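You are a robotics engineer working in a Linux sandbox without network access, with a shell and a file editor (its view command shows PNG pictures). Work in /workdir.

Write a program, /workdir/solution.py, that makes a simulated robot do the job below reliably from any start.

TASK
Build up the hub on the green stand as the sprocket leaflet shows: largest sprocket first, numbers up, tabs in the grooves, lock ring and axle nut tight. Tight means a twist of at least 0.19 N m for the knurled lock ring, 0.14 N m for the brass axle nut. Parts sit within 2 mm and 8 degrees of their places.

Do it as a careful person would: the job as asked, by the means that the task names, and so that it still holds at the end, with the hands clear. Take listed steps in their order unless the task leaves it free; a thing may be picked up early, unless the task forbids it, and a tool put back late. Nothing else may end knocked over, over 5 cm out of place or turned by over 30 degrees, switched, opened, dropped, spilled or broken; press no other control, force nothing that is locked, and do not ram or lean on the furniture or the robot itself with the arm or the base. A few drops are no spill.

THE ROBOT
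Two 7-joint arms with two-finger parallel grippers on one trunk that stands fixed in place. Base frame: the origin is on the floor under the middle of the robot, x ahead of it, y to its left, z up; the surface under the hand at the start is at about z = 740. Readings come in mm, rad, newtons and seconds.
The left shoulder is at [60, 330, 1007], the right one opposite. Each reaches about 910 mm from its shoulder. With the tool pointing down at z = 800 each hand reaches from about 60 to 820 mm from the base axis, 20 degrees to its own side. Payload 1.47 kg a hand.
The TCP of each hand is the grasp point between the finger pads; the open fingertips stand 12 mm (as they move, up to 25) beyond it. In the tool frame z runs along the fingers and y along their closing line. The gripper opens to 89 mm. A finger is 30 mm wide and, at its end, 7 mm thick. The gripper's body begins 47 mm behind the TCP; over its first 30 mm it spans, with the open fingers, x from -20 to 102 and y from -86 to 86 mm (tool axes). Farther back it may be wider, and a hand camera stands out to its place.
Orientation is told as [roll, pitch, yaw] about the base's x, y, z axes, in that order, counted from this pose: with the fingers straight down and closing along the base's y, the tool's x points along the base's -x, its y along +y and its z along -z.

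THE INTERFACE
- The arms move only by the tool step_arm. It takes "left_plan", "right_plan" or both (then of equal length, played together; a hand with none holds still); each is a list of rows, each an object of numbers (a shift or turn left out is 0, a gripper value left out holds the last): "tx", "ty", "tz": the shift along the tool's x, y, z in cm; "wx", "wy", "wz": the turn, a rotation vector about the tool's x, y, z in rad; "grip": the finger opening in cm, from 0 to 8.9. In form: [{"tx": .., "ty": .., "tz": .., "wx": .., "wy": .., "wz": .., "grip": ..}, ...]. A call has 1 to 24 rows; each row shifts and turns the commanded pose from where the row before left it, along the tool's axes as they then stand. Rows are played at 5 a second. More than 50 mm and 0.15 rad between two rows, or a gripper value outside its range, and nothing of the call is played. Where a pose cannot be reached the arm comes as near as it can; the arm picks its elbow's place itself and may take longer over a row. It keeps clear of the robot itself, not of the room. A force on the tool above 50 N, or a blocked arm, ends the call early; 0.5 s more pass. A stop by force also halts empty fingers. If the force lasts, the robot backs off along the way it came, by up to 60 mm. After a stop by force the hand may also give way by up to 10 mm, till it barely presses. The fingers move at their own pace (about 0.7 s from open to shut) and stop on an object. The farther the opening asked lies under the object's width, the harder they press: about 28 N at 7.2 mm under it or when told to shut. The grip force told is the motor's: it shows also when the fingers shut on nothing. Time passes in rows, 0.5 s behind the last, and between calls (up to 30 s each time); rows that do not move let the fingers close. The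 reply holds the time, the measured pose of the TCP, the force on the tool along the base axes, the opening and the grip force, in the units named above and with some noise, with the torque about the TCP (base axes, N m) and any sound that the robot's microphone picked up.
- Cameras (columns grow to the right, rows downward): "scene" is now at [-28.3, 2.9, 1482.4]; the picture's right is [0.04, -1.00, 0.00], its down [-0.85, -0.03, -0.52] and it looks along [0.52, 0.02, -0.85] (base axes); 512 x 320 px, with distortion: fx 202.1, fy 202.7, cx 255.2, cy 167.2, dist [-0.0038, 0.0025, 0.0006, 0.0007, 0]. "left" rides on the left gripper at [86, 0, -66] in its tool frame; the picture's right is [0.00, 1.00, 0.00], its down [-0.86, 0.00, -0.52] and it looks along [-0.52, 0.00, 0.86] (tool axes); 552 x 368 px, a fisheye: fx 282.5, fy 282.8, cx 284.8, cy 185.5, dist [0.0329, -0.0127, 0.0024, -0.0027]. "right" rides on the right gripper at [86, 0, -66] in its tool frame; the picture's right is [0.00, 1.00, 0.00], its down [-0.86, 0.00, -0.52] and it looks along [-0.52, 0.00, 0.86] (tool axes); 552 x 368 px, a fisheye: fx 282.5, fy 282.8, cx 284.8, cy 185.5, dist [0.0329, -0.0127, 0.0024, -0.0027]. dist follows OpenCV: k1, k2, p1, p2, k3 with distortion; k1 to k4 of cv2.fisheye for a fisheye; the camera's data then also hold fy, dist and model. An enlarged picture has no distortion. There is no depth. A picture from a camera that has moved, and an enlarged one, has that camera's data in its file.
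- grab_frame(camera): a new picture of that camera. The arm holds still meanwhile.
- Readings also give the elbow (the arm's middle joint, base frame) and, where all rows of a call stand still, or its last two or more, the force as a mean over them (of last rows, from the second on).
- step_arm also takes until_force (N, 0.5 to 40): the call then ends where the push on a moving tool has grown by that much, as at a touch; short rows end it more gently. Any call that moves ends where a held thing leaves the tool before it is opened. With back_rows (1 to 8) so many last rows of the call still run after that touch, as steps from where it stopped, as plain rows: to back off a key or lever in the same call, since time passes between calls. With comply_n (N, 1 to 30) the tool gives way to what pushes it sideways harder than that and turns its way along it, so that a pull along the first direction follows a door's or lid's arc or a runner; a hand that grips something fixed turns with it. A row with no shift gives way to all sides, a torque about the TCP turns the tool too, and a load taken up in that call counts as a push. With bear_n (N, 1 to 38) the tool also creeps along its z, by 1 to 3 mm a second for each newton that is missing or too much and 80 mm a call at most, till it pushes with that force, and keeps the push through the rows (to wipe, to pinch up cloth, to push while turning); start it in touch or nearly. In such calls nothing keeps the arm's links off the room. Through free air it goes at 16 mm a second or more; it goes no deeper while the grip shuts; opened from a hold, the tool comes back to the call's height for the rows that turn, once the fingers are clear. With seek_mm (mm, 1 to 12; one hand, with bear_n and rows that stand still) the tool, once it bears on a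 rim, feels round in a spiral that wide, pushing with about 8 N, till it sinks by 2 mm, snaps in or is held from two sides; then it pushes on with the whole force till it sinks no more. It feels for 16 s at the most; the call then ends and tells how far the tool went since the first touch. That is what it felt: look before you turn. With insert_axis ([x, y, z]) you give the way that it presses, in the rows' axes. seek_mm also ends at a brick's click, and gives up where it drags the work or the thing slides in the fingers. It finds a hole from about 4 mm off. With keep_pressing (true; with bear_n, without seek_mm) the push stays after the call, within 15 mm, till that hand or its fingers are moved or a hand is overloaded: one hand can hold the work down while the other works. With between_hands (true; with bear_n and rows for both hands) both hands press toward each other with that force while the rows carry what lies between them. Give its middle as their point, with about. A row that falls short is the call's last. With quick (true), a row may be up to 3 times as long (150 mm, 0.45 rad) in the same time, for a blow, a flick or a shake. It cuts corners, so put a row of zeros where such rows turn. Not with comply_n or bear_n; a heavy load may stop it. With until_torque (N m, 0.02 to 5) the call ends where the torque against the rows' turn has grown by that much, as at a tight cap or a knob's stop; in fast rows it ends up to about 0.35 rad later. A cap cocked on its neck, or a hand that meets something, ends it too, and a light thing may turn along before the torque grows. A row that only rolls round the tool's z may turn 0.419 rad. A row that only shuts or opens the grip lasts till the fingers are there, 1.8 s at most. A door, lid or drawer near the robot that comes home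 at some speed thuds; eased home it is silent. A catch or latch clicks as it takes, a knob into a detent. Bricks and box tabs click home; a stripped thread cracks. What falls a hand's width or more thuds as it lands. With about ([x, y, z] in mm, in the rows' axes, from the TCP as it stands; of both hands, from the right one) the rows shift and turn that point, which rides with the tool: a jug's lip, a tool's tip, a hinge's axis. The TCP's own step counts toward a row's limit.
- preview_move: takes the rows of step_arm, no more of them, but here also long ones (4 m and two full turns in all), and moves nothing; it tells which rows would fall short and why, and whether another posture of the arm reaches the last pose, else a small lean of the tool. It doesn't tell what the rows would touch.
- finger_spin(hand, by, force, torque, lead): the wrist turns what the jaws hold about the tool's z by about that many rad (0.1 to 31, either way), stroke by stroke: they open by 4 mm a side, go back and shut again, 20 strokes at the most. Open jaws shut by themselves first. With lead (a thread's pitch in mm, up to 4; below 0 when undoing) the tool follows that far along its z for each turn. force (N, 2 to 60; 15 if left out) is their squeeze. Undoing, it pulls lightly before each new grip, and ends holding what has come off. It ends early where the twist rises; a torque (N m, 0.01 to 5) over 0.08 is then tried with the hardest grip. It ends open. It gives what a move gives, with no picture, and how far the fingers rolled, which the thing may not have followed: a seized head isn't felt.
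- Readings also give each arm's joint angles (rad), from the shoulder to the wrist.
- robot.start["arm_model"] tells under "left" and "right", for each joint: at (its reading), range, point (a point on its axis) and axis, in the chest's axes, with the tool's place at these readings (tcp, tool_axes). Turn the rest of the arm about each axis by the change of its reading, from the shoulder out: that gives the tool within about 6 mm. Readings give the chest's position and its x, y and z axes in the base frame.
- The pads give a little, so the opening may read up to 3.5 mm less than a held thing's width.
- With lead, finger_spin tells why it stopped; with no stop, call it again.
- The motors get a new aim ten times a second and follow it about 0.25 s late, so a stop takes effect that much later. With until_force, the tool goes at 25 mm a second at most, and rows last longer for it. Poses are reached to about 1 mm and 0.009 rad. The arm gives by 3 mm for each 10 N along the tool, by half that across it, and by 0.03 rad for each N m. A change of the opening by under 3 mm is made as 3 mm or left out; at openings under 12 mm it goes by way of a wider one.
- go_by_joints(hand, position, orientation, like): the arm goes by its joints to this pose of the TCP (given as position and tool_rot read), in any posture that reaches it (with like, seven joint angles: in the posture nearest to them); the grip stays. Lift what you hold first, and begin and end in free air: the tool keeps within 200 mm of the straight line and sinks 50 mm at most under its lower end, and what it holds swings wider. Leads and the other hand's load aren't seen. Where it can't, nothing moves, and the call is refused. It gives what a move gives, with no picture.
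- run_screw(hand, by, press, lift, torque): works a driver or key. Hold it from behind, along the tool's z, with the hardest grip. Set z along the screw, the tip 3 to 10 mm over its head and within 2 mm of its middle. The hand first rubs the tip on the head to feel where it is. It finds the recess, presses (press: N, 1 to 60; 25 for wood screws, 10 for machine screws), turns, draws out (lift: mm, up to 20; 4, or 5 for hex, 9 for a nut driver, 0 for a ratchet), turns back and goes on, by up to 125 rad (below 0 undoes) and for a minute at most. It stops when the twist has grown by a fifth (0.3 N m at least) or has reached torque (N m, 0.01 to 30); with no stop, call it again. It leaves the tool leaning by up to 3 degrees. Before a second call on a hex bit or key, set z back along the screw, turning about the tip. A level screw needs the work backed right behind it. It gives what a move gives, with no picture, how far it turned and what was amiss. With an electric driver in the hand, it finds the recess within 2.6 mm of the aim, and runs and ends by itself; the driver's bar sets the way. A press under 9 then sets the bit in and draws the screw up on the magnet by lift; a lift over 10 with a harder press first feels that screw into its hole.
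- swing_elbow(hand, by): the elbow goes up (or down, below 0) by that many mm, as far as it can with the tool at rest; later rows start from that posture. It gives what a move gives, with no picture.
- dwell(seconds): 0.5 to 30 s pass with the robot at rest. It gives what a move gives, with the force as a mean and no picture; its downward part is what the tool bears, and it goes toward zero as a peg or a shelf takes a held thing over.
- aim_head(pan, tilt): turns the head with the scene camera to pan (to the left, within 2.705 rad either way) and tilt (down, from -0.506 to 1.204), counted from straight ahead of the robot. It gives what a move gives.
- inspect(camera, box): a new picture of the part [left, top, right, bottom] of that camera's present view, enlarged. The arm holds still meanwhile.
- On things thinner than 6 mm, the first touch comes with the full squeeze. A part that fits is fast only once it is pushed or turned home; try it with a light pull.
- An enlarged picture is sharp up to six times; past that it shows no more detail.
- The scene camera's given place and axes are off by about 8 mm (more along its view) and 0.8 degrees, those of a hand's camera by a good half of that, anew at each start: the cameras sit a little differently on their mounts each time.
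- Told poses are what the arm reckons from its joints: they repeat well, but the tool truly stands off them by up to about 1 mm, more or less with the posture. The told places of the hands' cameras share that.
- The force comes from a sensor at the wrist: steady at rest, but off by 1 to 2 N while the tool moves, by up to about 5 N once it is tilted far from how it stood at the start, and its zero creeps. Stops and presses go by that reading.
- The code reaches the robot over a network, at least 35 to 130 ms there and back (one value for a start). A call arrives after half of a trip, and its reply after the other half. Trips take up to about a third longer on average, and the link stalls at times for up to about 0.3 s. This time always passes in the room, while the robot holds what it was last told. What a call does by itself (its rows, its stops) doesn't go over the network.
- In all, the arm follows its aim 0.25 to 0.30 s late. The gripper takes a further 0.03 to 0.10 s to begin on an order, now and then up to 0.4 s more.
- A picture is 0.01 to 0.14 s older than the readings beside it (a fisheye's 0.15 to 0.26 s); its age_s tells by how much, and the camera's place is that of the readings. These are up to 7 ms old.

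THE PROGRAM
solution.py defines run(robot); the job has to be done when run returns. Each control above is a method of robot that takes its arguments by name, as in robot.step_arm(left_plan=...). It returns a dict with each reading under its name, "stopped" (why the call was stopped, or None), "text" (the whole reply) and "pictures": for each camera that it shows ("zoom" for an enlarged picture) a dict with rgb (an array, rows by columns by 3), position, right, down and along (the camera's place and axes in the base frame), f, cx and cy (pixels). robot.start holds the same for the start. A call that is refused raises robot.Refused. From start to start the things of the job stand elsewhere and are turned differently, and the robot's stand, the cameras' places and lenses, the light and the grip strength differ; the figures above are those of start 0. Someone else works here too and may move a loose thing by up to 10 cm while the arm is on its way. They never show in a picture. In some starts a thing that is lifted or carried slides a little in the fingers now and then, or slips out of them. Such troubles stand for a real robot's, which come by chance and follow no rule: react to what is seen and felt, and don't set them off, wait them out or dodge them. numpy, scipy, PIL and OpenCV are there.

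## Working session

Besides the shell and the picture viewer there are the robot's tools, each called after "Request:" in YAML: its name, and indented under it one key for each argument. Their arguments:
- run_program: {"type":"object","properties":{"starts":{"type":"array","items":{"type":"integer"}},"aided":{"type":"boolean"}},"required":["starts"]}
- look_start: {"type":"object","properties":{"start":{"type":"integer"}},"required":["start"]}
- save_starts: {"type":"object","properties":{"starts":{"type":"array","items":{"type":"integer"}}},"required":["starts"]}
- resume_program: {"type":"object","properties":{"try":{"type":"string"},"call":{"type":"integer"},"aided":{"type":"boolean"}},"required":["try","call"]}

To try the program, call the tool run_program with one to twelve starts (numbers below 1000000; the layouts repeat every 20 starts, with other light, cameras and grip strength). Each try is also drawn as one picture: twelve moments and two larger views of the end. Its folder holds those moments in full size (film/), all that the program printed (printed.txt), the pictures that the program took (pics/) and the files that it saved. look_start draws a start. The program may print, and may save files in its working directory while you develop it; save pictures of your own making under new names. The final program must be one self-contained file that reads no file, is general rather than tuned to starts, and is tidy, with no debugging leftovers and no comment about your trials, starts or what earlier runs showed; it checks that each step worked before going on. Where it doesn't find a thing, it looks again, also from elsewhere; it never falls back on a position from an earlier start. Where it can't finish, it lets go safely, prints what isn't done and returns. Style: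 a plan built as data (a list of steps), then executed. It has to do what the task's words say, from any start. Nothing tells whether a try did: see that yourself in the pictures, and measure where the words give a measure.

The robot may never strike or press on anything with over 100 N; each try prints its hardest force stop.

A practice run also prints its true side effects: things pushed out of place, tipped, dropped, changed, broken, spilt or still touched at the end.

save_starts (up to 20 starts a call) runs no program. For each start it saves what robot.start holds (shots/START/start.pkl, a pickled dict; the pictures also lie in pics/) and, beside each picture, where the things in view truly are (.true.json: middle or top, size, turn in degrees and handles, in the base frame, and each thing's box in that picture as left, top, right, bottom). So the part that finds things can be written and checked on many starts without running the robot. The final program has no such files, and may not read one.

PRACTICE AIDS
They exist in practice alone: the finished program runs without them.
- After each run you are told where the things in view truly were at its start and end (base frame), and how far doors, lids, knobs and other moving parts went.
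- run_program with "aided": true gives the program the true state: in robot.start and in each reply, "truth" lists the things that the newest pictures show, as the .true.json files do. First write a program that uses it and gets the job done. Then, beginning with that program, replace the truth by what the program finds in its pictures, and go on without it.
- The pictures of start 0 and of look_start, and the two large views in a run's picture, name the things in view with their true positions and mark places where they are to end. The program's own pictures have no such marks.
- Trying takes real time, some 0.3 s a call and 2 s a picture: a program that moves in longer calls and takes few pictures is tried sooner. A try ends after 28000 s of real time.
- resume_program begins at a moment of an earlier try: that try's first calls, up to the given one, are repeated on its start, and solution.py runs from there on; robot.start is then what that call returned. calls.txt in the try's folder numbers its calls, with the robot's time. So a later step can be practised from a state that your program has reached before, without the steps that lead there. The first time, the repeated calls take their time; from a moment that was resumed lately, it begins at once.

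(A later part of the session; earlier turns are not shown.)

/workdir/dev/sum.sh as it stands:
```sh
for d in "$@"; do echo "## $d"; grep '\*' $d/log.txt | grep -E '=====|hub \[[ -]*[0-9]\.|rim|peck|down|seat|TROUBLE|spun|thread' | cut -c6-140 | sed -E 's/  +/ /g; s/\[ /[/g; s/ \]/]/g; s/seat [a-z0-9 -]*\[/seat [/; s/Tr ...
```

```bash
cd /workdir; sh dev/sum.sh runs/028_start0 runs/028_start1 | cut -c1-1300
```

```text
## runs/028_start0

0 spoke: hub [0.35 0.14 -0.] 0.92 | rim [-1.16 -1.5 0.79] | hub [0.37 0.23 0.78] 0.83 | peck [0. 0.] F [-0.18 0.51 -4.5] | down [0.02 0.01 -38.] -37.2 4.36 | seat [0.36 0.18 -0.4] 0.33 -0.14 0.88 | 
1 28T: hub [0.47 0.36 -0.] 0.96 | rim [0.54 -0.09 0.72] | hub [0.33 0.42 0.71] 0.84 | peck [0. 0.] F [0.34 -0.12 -3.8] | down [0.05 0.09 -31.7] -35.2 4.57 | seat [0.06 0.42 -0.41] 0.97 0.86 0.78 | 
2 spacer: hub [0.33 -0.38 -0.] 0.78 | rim [-2.19 -0.01 0.76] | hub [-0.01 -1.5 0.76] 0.38 | peck [0. 0.] F [-0.09 -0.12 -4.] | down [0.11 -0.02 -33.1] -33.2 1.17 | seat [0.38 -0.53 -0.13] 0.18 -0.0 0.85 | 
3 24T: hub [-0.05 -0.3 -0.] 0.93 | rim [-0.27 0.38 -0.04] | hub [0.05 -0.3 -0.04] 0.88 | peck [0. 0.] F [-0.01 0.34 -3.04] | down [0.16 0.36 -30.04] -30.35 4.61 | seat [0.19 0.26 -0.9] 0.8 0.25 0.66 | 
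4 spacer: hub [0.42 -0.46 -0.] 0.76 | rim [-2.32 0.36 0.7] | hub [0.14 -1.4 0.7] 0.47 | peck [0. 0.] T [0.26 0.6 -1.2] | peck [0. 0.] T [0.16 0.7 -1.5] | peck [-0. 0.5] F [-0.04 1. -4.] | down [-0.24 1.2 -27.4] -28.35 1.9 | seat [0.29 -0.53 0.05] 0.29 -0.0 0.85 | 
5 21T: hub [-0.88 0.05 -0.] 0.37 | rim [0.21 0.2 0.8] | hub [0.49 -2.28 0.8] 0.67 | peck [0. 0.] T [0.68 0.35 0.8] | peck [0. 0.] T [0.28 0.17 2.35] | peck [-0.07 0.49] T [-0.31 0.22 2.53] | hub [-0.12 -2.41 0.79] 0.64 | peck [0.07 -0.49] T [0.57 0.69 3.57] | peck [-0.47 0.18] T [-0.83 0.18 2.64] | peck [0.47 -0.18] T [-0.55 -0.92 0.14] | peck [-0.39 -0.31] T [-0.59 -1.11 0.27] | hub [0.28 -2.64 0.79] 0.65 | peck [0.39 0.31] T [0.84 0.27 0.45] | peck [-0.15 0.99] T [-0.06 0.37 1.05] | peck [0.15 -0.99] T [-0.21 -1.51 -2.2] | down [-0.11 -0.89 -7.34] -25.5 5.05 | down [-0.16 -1.91 -7.7] -25.5 5.05 | down [-0.21 -1.99 -7.64] -25.5 5.05 | down [-0.11 -1.99 -7.64] -25.5 5.05 | seat [0. -0.12 -0.04] 0.18 -1.03 0.8 | 
6 spacer: hub [-0.13 -0.12 -0.] 0.75 | rim [-1.9 0.2 0.86] | hub [-0.05 -2. 0.86] 0.46 | peck [0. 0.] T [0.5 0.38 -0.7] | peck [0. 0.] T [-0.4 -0.02 -0.7] | peck [0. 0.5] T [0.6 -0.12 -0.6] | hub [0.2 -1.48 0.86] 0.43 | peck [-0. -0.5] T [0.05 -1.03 -0.27] | peck [-0.43 0.25] T [-0.45 0.57 -1.87] | peck [0.43 -0.25] T [0.55 -0.33 -0.87] | peck [-0.43 -0.25] T [-0.75 -0.13 -1.17] | hub [-0.16 -1.03 0.86] 0.42 | peck [0.43 0.25] T [0.26 -0. -1.63] | peck [0.01 1.] T [-0.03 0.9 -3.23] | down [0.17 0.3 -22.23] -23.5 2.73 | seat [-0.28 -0.33 0.13] 0.23 0.0 0.85 | 
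7 19T: hub [0.13 -0.35 -0.] 0.88 | rim [0.48 0.23 0.48] | hub [0.11 0.44 0.47] 0.54 | peck [0. 0.] T [0.11 -0.57 -0.2] | peck [0. 0.] T [-0.08 0.23 -0.1] | peck [0.03 -0.5] T [-0.12 0.02 0.] | hub [0.44 0.31 0.47] 0.61 | peck [-0.03 0.5] T [0.44 -0.1 0.25] | peck [0.45 -0.22] T [0.44 0.2 0.35] | peck [-0.45 0.22] T [-0.36 0.2 -0.15] | peck [0.42 0.28] T [0.34 0.2 0.25] | hub [0.31 0.96 0.47] 0.61 | peck [-0.42 -0.28] T [-0.75 -0.78 0.19] | peck [0.06 -1.] T [0.05 -0.77 -0.01] | peck [-0.06 1.] T [0.66 0.22 0.19] | peck [0.9 -0.44] T [0.44 -0.19 -0.01] | hub [0.35 0.33 0.47] 0.57 | peck [-0.9 0.44] T [-0.38 0.01 0.96] | peck [0.83 0.55] T [0.63 0.8 2.66] | peck [-0.83 -0.55] T [-0.98 -0.09 -0.14] | TROUBLE the 19T does not go onto the hub | hub [0.15 0.32 0.47] 0.85 | rim [0.05 0.25 0.13] | hub [0.15 0.53 0.59] 0.54 | peck [0. 0.] T [-0.1 -0.06 -0.1] | peck [0. 0.] T [0.31 0.34 0.] | peck [0.03 -0.5] T [0.21 0.04 -0.3] | hub [0.35 1.18 0.59] 0.6 | peck [-0.03 0.5] T [0.75 -0.1 0.21] | peck [0.45 -0.22] T [0.65 -0.1 0.31] | peck [-0.45 0.22] T [0.55 0. 1.71] | peck [0.42 0.28] T [0.75 0.1 2.91] | hub [0.23 0.72 0.59] 0.51 | peck [-0.42 -0.28] T [-0.84 -0.56 3.61] | peck [0.06 -1.] T [0.06 -0.36 -0.19] | peck [-0.06 1.] T [0.67 0.24 0.61] | peck [0.9 -0.44] T [0.57 0.44 0.01] | hub 
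8 spacer: hub [-0.15 0.35 0.] 0.76 | rim [2.32 0.14 0.56] | hub [0.01 0.76 0.56] 0.51 | peck [0. 0.] F [-0.15 -0.17 -4.19] | down [0.25 -0.47 -18.09] -18.65 1.67 | seat [-0.22 0.64 -0.02] 0.5 0.0 0.76 | 
9 17T: hub [-0.21 0.26 -0.] 0.86 | rim [-0.5 -0.27 0.62] | hub [-0.18 -1.19 0.61] 0.5 | peck [0. 0.] T [0.19 0.33 -0.1] | peck [0. 0.] T [-0.1 0.38 1.6] | peck [-0.03 0.5] T [-0.17 0.38 0.3] | hub [-0.49 -0.86 0.61] 0.59 | peck [0.03 -0.5] T [0.92 -0.28 1.78] | peck [-0.45 0.22] T [0.42 0.15 2.68] | peck [0.45 -0.22] T [0.92 -0.15 4.48] | peck [-0.42 -0.28] T [0.12 0.05 5.88] | hub [-0.39 -1.1 0.61] 0.56 | peck [0.42 0.28] T [0.5 -0.14 7.92] | peck [-0.06 1.] T [-0.3 0.36 8.72] | peck [0.06 -1.] T [0. -1.64 9.32] | peck [-0.89 0.45] T [-0.5 0.33 8.32] | hub [-0.18 -1.26 0.61] 0.6 | peck [0.89 -0.45] T [1.01 -0.21 6.61] | peck [-0.83 -0.55] T [-0.69 0.19 9.11] | peck [0.83 0.55] T [0.48 0.49 -0.09] | TROUBLE the 17T does not go onto the hub | hub [-0.25 -0.75 0.61] 0.8 | rim [0.1 -0.1 0.23] | hub [-0.18 -1.16 0.84] 0.57 | peck [0. 0.] T [-0.22 0.36 0.5] | peck [0. 0.] T [0.22 0.1 1.5] | peck [-0.03 0.5] T [-0.52 0.56 2.6] | hub [-0.34 -0.94 0.84] 0.58 | peck [0.03 -0.5] T [0.25 0.03 4.29] | peck [-0.45 0.22] T [0.05 0.05 5.19] | peck [0.45 -0.22] T [0.45 -0.27 5.49] | peck [-0.42 -0.27] T [0.16 0.06 6.49] | hub [-0.35 -1.32 0.84] 0.5 | peck [0.42 0.27] T [0.19 0.21 8.] | peck [-0.06 1.] T [-0.74 -0.4 9.3] | peck [0.06 -1.] T [0.36 -1.5 8.8] | peck [-0.89 0.45] T [-0.73 0.73 8.] | 
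10 spacer: hub [-0.45 -0.19 -0.] 0.78 | rim [2.17 0.38 0.56] | hub [-0.45 1.02 0.56] 0.46 | peck [0. 0.] T [0.44 -0.3 -0.5] | peck [0. 0.] T [0.34 0.1 -0.4] | peck [-0. -0.5] T [0.14 0.1 -0.8] | hub [-0.35 0.95 0.56] 0.41 | peck [0. 0.5] T [-0.49 0.6 -0.01] | peck [0.43 -0.25] T [0.61 -0.85 -0.91] | peck [-0.43 0.25] T [-0.49 0.45 -0.31] | peck [0.43 0.25] T [0.62 0.55 -0.31] | hub [-0.11 0.36 0.56] 0.53 | peck [-0.43 -0.25] T [-0.56 -0.39 -1.9] | down [-0.46 -0.39 -1.7] -13.8 1.96 | down [-0.06 -0.59 -13.] -13.8 1.96 | seat [-0.3 -0.13 -0.58] 0.36 -0.0 0.76 | 
11 15T: hub [-0.31 -0.3 -0.] 0.89 | rim [0.12 -0.12 0.56] | hub [0.49 0.97 0.55] 0.54 | peck [0. 0.] T [-0.17 0.26 0.2] | peck [0. 0.] T [0.02 -0.19 0.21] | peck [-0.27 -0.42] T [-0.28 -0.29 0.21] | hub [-0. 0.11 0.55] 0.55 | peck [0.27 0.42] T [0.22 -0.17 0.02] | peck [0.22 -0.45] T [0.42 -0.87 0.32] | peck [-0.22 0.45] T [0. 0.3 0.12] | peck [0.5 -0.03] T [0.1 0.2 0.02] | hub [0.09 0.35 0.55] 0.53 | peck [-0.5 0.03] T [-0.7 0.2 0.28] | peck [-0.55 -0.84] T [-0.51 -0.8 -3.52] | down [-0.41 -0.9 -11.32] -10.95 3.66 | seat [-0.22 -0.09 -0.28] 0.45 -0.17 0.81 | 
12 spacer: hub [-0.41 -0.47 0.] 0.77 | rim [2.32 0.29 0.74] | hub [-0.1 0.82 0.74] 0.47 | peck [0. 0.] T [0.16 0.11 -0.2] | peck [0. 0.] T [0.16 0.31 -0.2] | peck [-0. -0.5] T [-0. -0.79 -1.8] | hub [-0.31 0.97 0.74] 0.46 | peck [0. 0.5] T [0.09 0.32 -0.38] | peck [0.43 -0.25] T [0.58 -0.58 -1.38] | peck [-0.43 0.25] T [-0.31 0.32 -0.08] | peck [0.43 0.25] T [0.49 0.42 -0.28] | hub [-0.22 0.34 0.74] 0.51 | peck [-0.43 -0.25] T [-0.49 -0.03 -1.73] | peck [-0. -1.] F [-0.6 -1.33 -4.03] | down [-0.49 -0.63 -6.43] -8.95 3.61 | seat [-0.72 -0.63 -0.41] 0.15 -0.0 0.79 | 
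13 13T: hub [-0.34 -0.53 -0.] 0.82 | rim [-0.15 0.34 1.2] | hub [-1.7 0.59 1.19] 0.5 | peck [0. 0.] T [0.15 -0.69 1.01] | peck [0. 0.] T [0.03 -0.61 1.3] | peck [0.42 -0.28] T [0.64 -0.11 2.1] | hub [-1.09 0.63 1.19] 0.39 | peck [-0.42 0.28] T [0.99 -0.33 3.99] | peck [0.45 0.22] T [0.89 -0.33 4.39] | peck [-0.45 -0.22] T [0.34 -0.48 5.29] | peck [0.03 0.5] T [-0.11 -0.58 6.49] | hub [-1.29 0.58 1.19] 0.46 | peck [-0.03 -0.5] T [0.18 -0.47 7.7] | peck [0.83 -0.55] T [-0.12 1.28 8.9] | peck [-0.83 0.55] T [-0.72 1.29 9.] | peck [0.9 0.44] T [1.48 0.58 -0.7] | hub [-1.15 0.89 1.19] 0.43 | peck [-0.9 -0.44] T [-0.54 -0.63 0.65] | peck [0.06 1.] T [1.08 0.04 2.05] | peck [-0.06 -1.] T [-0.6 -0.98 -0.45] | TROUBLE the 13T does not go onto the hub | hub [-1.33 0.81 1.19] 0.52 | rim [0.06 -0.1 0.7] | hub [-1.72 1.25 1.89] 0.34 | peck [0. 0.] T [0.32 -0.29 0.8] | peck [0. 0.] T [0.62 -0.29 2.7] | peck [0.42 -0.28] T [0.42 -0.39 3.6] | hub [-1.61 1.03 1.89] 0.41 | peck [-0.42 0.28] T [0.69 -0.55 5.78] | peck [0.45 0.22] T [0.39 1.14 8.18] | peck [-0.45 -0.22] T [-0.38 -0.81 7.28] | peck [0.03 0.5] T [-0.48 0.99 8.18] | hub [-1.77 1.05 1.89] 0.42 | peck [-0.03 -0.5] T [0.23 -0.69 6.95] | peck [0.83 -0.55] T [1.14 -0.19 -1.35] | peck [-0.83 0.55] T [-0.16 -1.02 0.45] | peck [0.9 0.45] T [1.
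## runs/028_start1

0 spoke: hub [0.38 -0.35 -0.] 0.95 | rim [-1.28 -1.73 1.3] | hub [0.39 -0.3 1.3] 0.89 | peck [0. 0.] F [0.19 -0.01 -3.6] | down [-0.01 -0.11 -37.7] -37.2 5.06 | seat [0.42 -0.53 0.4] 0.36 -0.29 0.9 | 
1 28T: hub [0.52 -0.21 0.] 0.94 | rim [0.23 -0.33 1.36] | hub [0.38 -0.34 1.36] 0.9 | peck [0. 0.] F [0.28 -0.55 -4.14] | down [-0.03 -0.49 -31.43] -35.2 4.55 | seat [0.21 -1.11 0.13] 0.82 0.39 0.81 | 
2 spacer: hub [-0.03 0.38 -0.] 0.81 | rim [2.84 -0.06 0.77] | hub [0.32 1.59 0.77] 0.47 | peck [0. 0.] T [-0. 0.44 -0.2] | peck [0. 0.] T [-0.01 0.24 0.] | peck [-0. -0.5] T [-0.05 -1.01 -1.5] | hub [0.27 1.48 0.77] 0.51 | peck [0. 0.5] T [-0.6 0.38 0.11] | peck [0.43 -0.25] T [0.8 0.34 -0.29] | peck [-0.43 0.25] T [-0.06 0.05 -0.69] | peck [0.43 0.25] T [0.7 0.74 0.11] | hub [0.2 1.31 0.77] 0.53 | peck [-0.43 -0.25] T [0.07 -0.55 -1.3] | peck [-0. -1.] T [0.05 -0.9 -1.7] | peck [0. 1.] T [-0.35 1.2 -0.] | peck [0.87 -0.5] T [0.55 -0.7 -1.4] | hub [0.21 1.44 0.77] 0.49 | peck [-0.87 0.5] T [-0.39 0.19 -0.32] | peck [0.87 0.5] T [0.61 0.58 0.08] | peck [-0.87 -0.5] T [-0.2 -1.01 -1.62] | TROUBLE the spacer ring does not go onto the hub | hub [0.07 0.91 0.77] 0.79 | rim [1.65 0.3 0.09] | hub [0.1 1.47 0.86] 0.49 | peck [0. 0.] T [-0.13 0.42 -0.1] | peck [0. 0.] T [0.17 -0.18 -0.7] | peck [-0. -0.5] T [0.27 -0.68 -1.6] | hub [0.29 1.59 0.86] 0.5 | peck [0. 0.5] T [-0.17 0.51 -0.22] | peck [0.43 -0.25] T [0.36 -1. -1.62] | peck [-0.43 0.25] T [-0.74 -0.29 -0.52] | peck [0.43 0.25] T [0.06 0.1 -0.02] | hub [0.03 0.66 0.86] 0.5 | peck [-0.43 -0.25] T [0.02 -0.57 -2.22] | down [0.02 -0.17 -11.02] -33.2 1.98 | down [0.32 -0.47 -12.22] -33.2 1.98 | down [0.58 -0.37 -32.72] -33.2 1.98 | se
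3 24T: hub [0.65 0.41 -0.] 0.9 | rim [0.2 0.19 0.23] | hub [0.39 -0.26 0.23] 0.9 | peck [0. 0.] T [0.05 0.25 -0.72] | peck [0. 0.] F [-0.12 0.13 -3.52] | down [-0.43 0.24 -30.52] -30.35 4.33 | seat [0.3 0.04 -0.22] 1.18 0.36 0.67 | 
4 spacer: hub [0.15 -0.18 0.] 0.77 | rim [-1.24 -0.38 1.25] | hub [0.23 -1.34 1.25] 0.52 | peck [0. 0.] T [-0.01 0.32 -1.3] | peck [0. 0.] T [0.52 0.21 -1.4] | peck [0. 0.5] T [0.42 0.41 -1.1] | hub [0.47 -1.05 1.25] 0.61 | peck [-0. -0.5] T [-0.31 -0.43 -0.85] | peck [-0.43 0.25] F [-0.56 0.61 -4.35] | down [-0.37 0.11 -27.35] -28.35 2.01 | seat [0.09 -1.06 0.68] 0.13 0.0 0.86 | 
5 21T: TROUBLE the 21T slipped out | TROUBLE the 21T is not where it was seen | TROUBLE the 21T is not where it was seen | TROUBLE the 21T is not where it was seen | TROUBLE the 21T is not where it was seen | TROUBLE the 21T is not where it was seen | 
```

```bash
cd /workdir && wc -l src/*.py && cat src/a_head.py src/b_shapes.py
```

```text
   86 src/a_head.py
  162 src/b_shapes.py
  164 src/c_vision.py
  194 src/d_robot.py
  134 src/e_parts.py
   94 src/f_find.py
  499 src/g_job.py
 1333 total
import math
from dataclasses import dataclass
from typing import Callable

import cv2
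import numpy as np
from scipy.spatial.transform import Rotation

UP = np.array([0.0, 0.0, 1.0])


# ---------------------------------------------------------------- frames

def turn(x=0.0, y=0.0, z=0.0):
    """The rotation matrix of a rotation vector."""
    return Rotation.from_rotvec([x, y, z]).as_matrix()


def rotvec(matrix):
    return Rotation.from_matrix(matrix).as_rotvec()


def wrap(angle, period=2 * math.pi):
    """The equivalent angle nearest to zero."""
    return (angle + period / 2) % period - period / 2


class Pose:
    """A rigid frame: origin p in mm and axes R."""

    def __init__(self, p=(0, 0, 0), R=np.eye(3)):
        self.p, self.R = np.array(p, float), np.array(R, float)

    def __call__(self, points):
        return np.asarray(points, float) @ self.R.T + self.p

    def __mul__(self, other):
        return Pose(self(other.p), self.R @ other.R)

    def __add__(self, shift):
        return Pose(self.p + shift, self.R)

    def at_height(self, z):
        return Pose([self.p[0], self.p[1], z], self.R)

    @property
    def inv(self):
        return Pose(-self.p @ self.R, self.R.T)

    @property
    def yaw(self):
        return math.atan2(self.R[1, 0] - self.R[0, 1], self.R[0, 0] + self.R[1, 1])

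    @property
    def tilt(self):
        return math.acos(min(1.0, self.R[2, 2]))


def level(p, yaw=0.0):
    return Pose(p, turn(z=yaw))


def spins(count, first=0.0, period=2 * math.pi):
    return [first + period * k / count for k in range(count)]


def yawed(yaws):
    return [level([0, 0, 0], yaw) for yaw in yaws]


def mean_pose(poses):
    return Pose(np.mean([q.p for q in poses], 0), Rotation.from_matrix([q.R for q in poses]).mean().as_matrix())


TOOL_DOWN = np.diag([-1.0, 1.0, -1.0])
CAMERA_MOUNT = Pose([86, 0, -66], turn(y=-0.5435) @ turn(z=math.pi / 2))


def tool_axes(yaw, pitch=0.0):
    return turn(z=yaw) @ turn(y=pitch) @ TOOL_DOWN


def fingertip(opening):
    """How far the fingertips stand beyond the TCP: they swing on 55 mm links."""
    return math.sqrt(55 ** 2 - (opening / 2 - 9) ** 2) - 30.04


# ---------------------------------------------------------------- shapes
# A shape is a function of the eye's place (in the thing's frame, origin on its top face) that
# gives points on the edges to be seen from there, and their directions.

def path(corners, spacing=1.0, trim=0.25):
    """Points and directions along a polyline, leaving out its very corners."""
    points, tangents = [], []
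    for a, b in zip(np.array(corners[:-1], float), np.array(corners[1:], float)):
        length = np.linalg.norm(b - a)
        n = max(1, round((length - 2 * trim) / spacing))
        share = (trim + (np.arange(n) + 0.5) / n * (length - 2 * trim)) / length
        points.append(a + share[:, None] * (b - a)), tangents.append(np.tile((b - a) / length, (n, 1)))
    return np.vstack(points), np.vstack(tangents)


def arc(radius, z=0.0, start=0.0, end=2 * math.pi, spacing=1.0):
    n = max(2, round(abs(end - start) * radius / spacing))
    a = start + (np.arange(n) + 0.5) / n * (end - start)
    return (np.stack([radius * np.cos(a), radius * np.sin(a), z + 0 * a], 1),
            np.stack([-np.sin(a), np.cos(a), 0 * a], 1) * np.sign(end - start))


def polar(radius, angle, z=0.0):
    return radius * math.cos(angle), radius * math.sin(angle), z


def joined(*edges):
    return np.vstack([e[0] for e in edges]), np.vstack([e[1] for e in edges])


def repeated(edges, count, first=0.0):
    spins = [turn(z=first + 2 * math.pi * k / count).T for k in range(count)]
    return joined(*[(edges[0] @ spin, edges[1] @ spin) for spin in spins])


def finger_shape(opening):
    """The outline of both fingers as the hand's camera sees it, in the tool frame."""
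    lines = [[(15, 6.96, -11), (15, 6.96, -4)], [(14.3, 5.3, -0.9), (14.3, 2, -0.9)],
             [(11, -0.03, -0.68), (-10, -0.03, -0.68)], [(-15.18, -0.07, -5), (-15.18, -0.07, -32)],
             [(6.85, 13.96, -26), (6.85, 13.96, -12)], [(6.85, 12.5, -10.59), (6.85, 9.5, -10.59)]]
    points, tangents = joined(*[path(np.add(line, [0, opening / 2, fingertip(opening)]), 0.5) for line in lines])
    edges = joined((points, tangents), (points * [1, -1, 1], tangents * [1, -1, 1]))
    return lambda eye: edges


def backwards(edges):
    return edges[0], -edges[1]


def sides(eye, radius, low, high):
    """The two outlines of an upright cylinder."""
    towards, spread = math.atan2(eye[1], eye[0]), math.acos(radius / max(radius, math.hypot(*eye[:2])))
    return joined(*[path([polar(radius, a, low), polar(radius, a, high)]) for a in (towards - spread, towards + spread)])


def unhidden(shape, columns, pose=Pose()):
    """The shape of a thing at this pose, less what upright tubes (inner, outer, low, high) on the z axis hide."""
    def seen(eye):
        points, tangents = shape(eye)
        start, ray, keep = pose(points), pose(eye) - pose(points), np.ones(len(points), bool)
        for inner, outer, low, high in columns:
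            first, last = (np.maximum((z - start[:, 2]) / ray[:, 2], 0) for z in (low, high))
            nearest = np.clip(-(start * ray)[:, :2].sum(1) / (ray[:, :2] ** 2).sum(1), first, last)
            radii = [np.linalg.norm(start[:, :2] + t[:, None] * ray[:, :2], axis=1) for t in (nearest, first, last)]
            keep &= (start[:, 2] > high - 0.05) | (radii[0] > outer - 0.15) | (np.max(radii, 0) < inner)
        return points[keep], tangents[keep]
    return seen


def plate(outline, thickness, bore=None):
    """A flat part: its outline (material on the left), and the foot of the walls that face the eye."""
    points, tangents = outline
    outward = np.cross(tangents, UP)

    def seen(eye):
        facing = ((eye - points) * outward).sum(1) > 0.1 * np.linalg.norm(eye - points, axis=1)
        return joined(outline, (points[facing] - thickness * UP, tangents[facing]), *([bore] if bore else []))
    return seen


def windows(inner, outer, inner_angle, first):
    """Six windows between spokes."""
    a, b = inner_angle, math.radians(20.85)
    return repeated(joined(arc(inner, 0, -a, a), path([polar(inner, a), polar(outer, b)]),
                           arc(outer, 0, b, -b), path([polar(outer, -b), polar(inner, -a)])), 6, first)


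def pitch_radius(teeth):
    return 6.35 / math.sin(math.pi / teeth)


def sprocket_shape(teeth):
    """A sprocket with its number and a tab towards -x and a tooth towards -y."""
    pitch, half, tab = pitch_radius(teeth), math.pi / teeth, 0.167
    flank = [(pitch + 2.25, 0.83, 0), polar(pitch - 3.27, half - 2.07 / pitch), polar(pitch - 4.05, half)]
    tooth = path([np.multiply(q, [1, -1, 1]) for q in flank[::-1]] + flank)
    third = joined(path([polar(17.5, -tab), polar(15.6, -tab), polar(15.6, tab), polar(17.5, tab)], 0.6),
                   arc(17.5, 0, tab, 2 * math.pi / 3 - tab))
    edges = [repeated(tooth, teeth, -math.pi / 2), backwards(repeated(third, 3, math.pi))]
    if teeth >= 19:
        edges.append(windows(23.43, pitch - 10.7, math.radians(15.73), math.pi / 6))
    return plate(joined(*edges), 1.9)


def guard_shape():
    return plate(joined(arc(61.5), backwards(arc(17.45)), windows(27.8, 51.7, math.radians(17.8), 0)), 1.9)


def ring_shape(outer, inner, height):
    spacing = min(1.0, outer / 16)
    flat = plate(arc(outer, spacing=spacing), height, arc(inner, spacing=spacing))
    return lambda eye: joined(flat(eye), sides(eye, outer, -height, 0)) if height > 5 else flat(eye)


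def sleeve_shape():
    """The sleeve as seen from any side."""
    def seen(eye):
        towards = math.atan2(eye[1], eye[0])
        edges = [sides(eye, 9.0, -12.5, -0.5)]
        for z, inwards in ((0.0, -1), (-13.0, 1)):
            if (z - eye[2]) * inwards > 0:
                edges += [arc(8.57, z, spacing=0.5), arc(5.52, z, spacing=0.5)]
            else:
                edges.append(arc(9.0, z + 0.45 * inwards, towards - 1.4, towards + 1.4, 0.7))
        return joined(*edges)
    return seen


def posed(shape, pose):
    """The shape of a thing that lies at this pose."""
    def seen(eye):
        points, tangents = shape(pose.inv(eye))
        return pose(points), tangents @ pose.R.T
    return seen


def nut_shape():
    """The nut with two of its flats facing along x."""
    return plate(path([polar(9.66, math.pi / 6 + k * math.pi / 3) for k in range(7)], 0.5), 9.0, arc(5.26, spacing=0.5))


# The hub's frame lies on top of the grooved body, with a groove towards -x.
SHOULDER, THREAD_TOP, AXLE_TOP = -37.2, 10.8, 36.6
HUB_COLUMNS = [(0, 4.9, THREAD_TOP, AXLE_TOP - 1.1), (0, 13.6, 0, THREAD_TOP), (0, 17.14, -37.9, 0), (0, 20.56, -43.04, -37.9)]


def hub_top_shape(eye):
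    """The axle and the top of the lock ring's thread."""
    towards = math.atan2(eye[1], eye[0])
    return joined(arc(13.3, THREAD_TOP, spacing=0.7), arc(4.8, THREAD_TOP, towards - 1.3, towards + 1.3, 0.5),
                  arc(3.87, AXLE_TOP, spacing=0.7), arc(4.92, 35.5, towards + 1.7, towards + 4.58, 0.7),
                  sides(eye, 4.87, 19, 35), sides(eye, 4.8, 11, 17))


def hub_shape():
    half, hole = 0.2, arc(1.12, -43, spacing=0.7)
    groove = joined(*[path([polar(17.1, a, -37.6), polar(17.1, a, -1)]) for a in (-half, half)])
    land = arc(17.1, 0, half, 2 * math.pi / 3 - half)
    body = joined(arc(28.93, -43), repeated((hole[0] + [24.4, 0, 0], hole[1]), 18, math.pi / 2), arc(20.56, -37.6),
                  repeated(joined(groove, land), 3, math.pi))
    return unhidden(lambda eye: joined(body, sides(eye, 17.1, -37.6, 0), hub_top_shape(eye)), HUB_COLUMNS)
```

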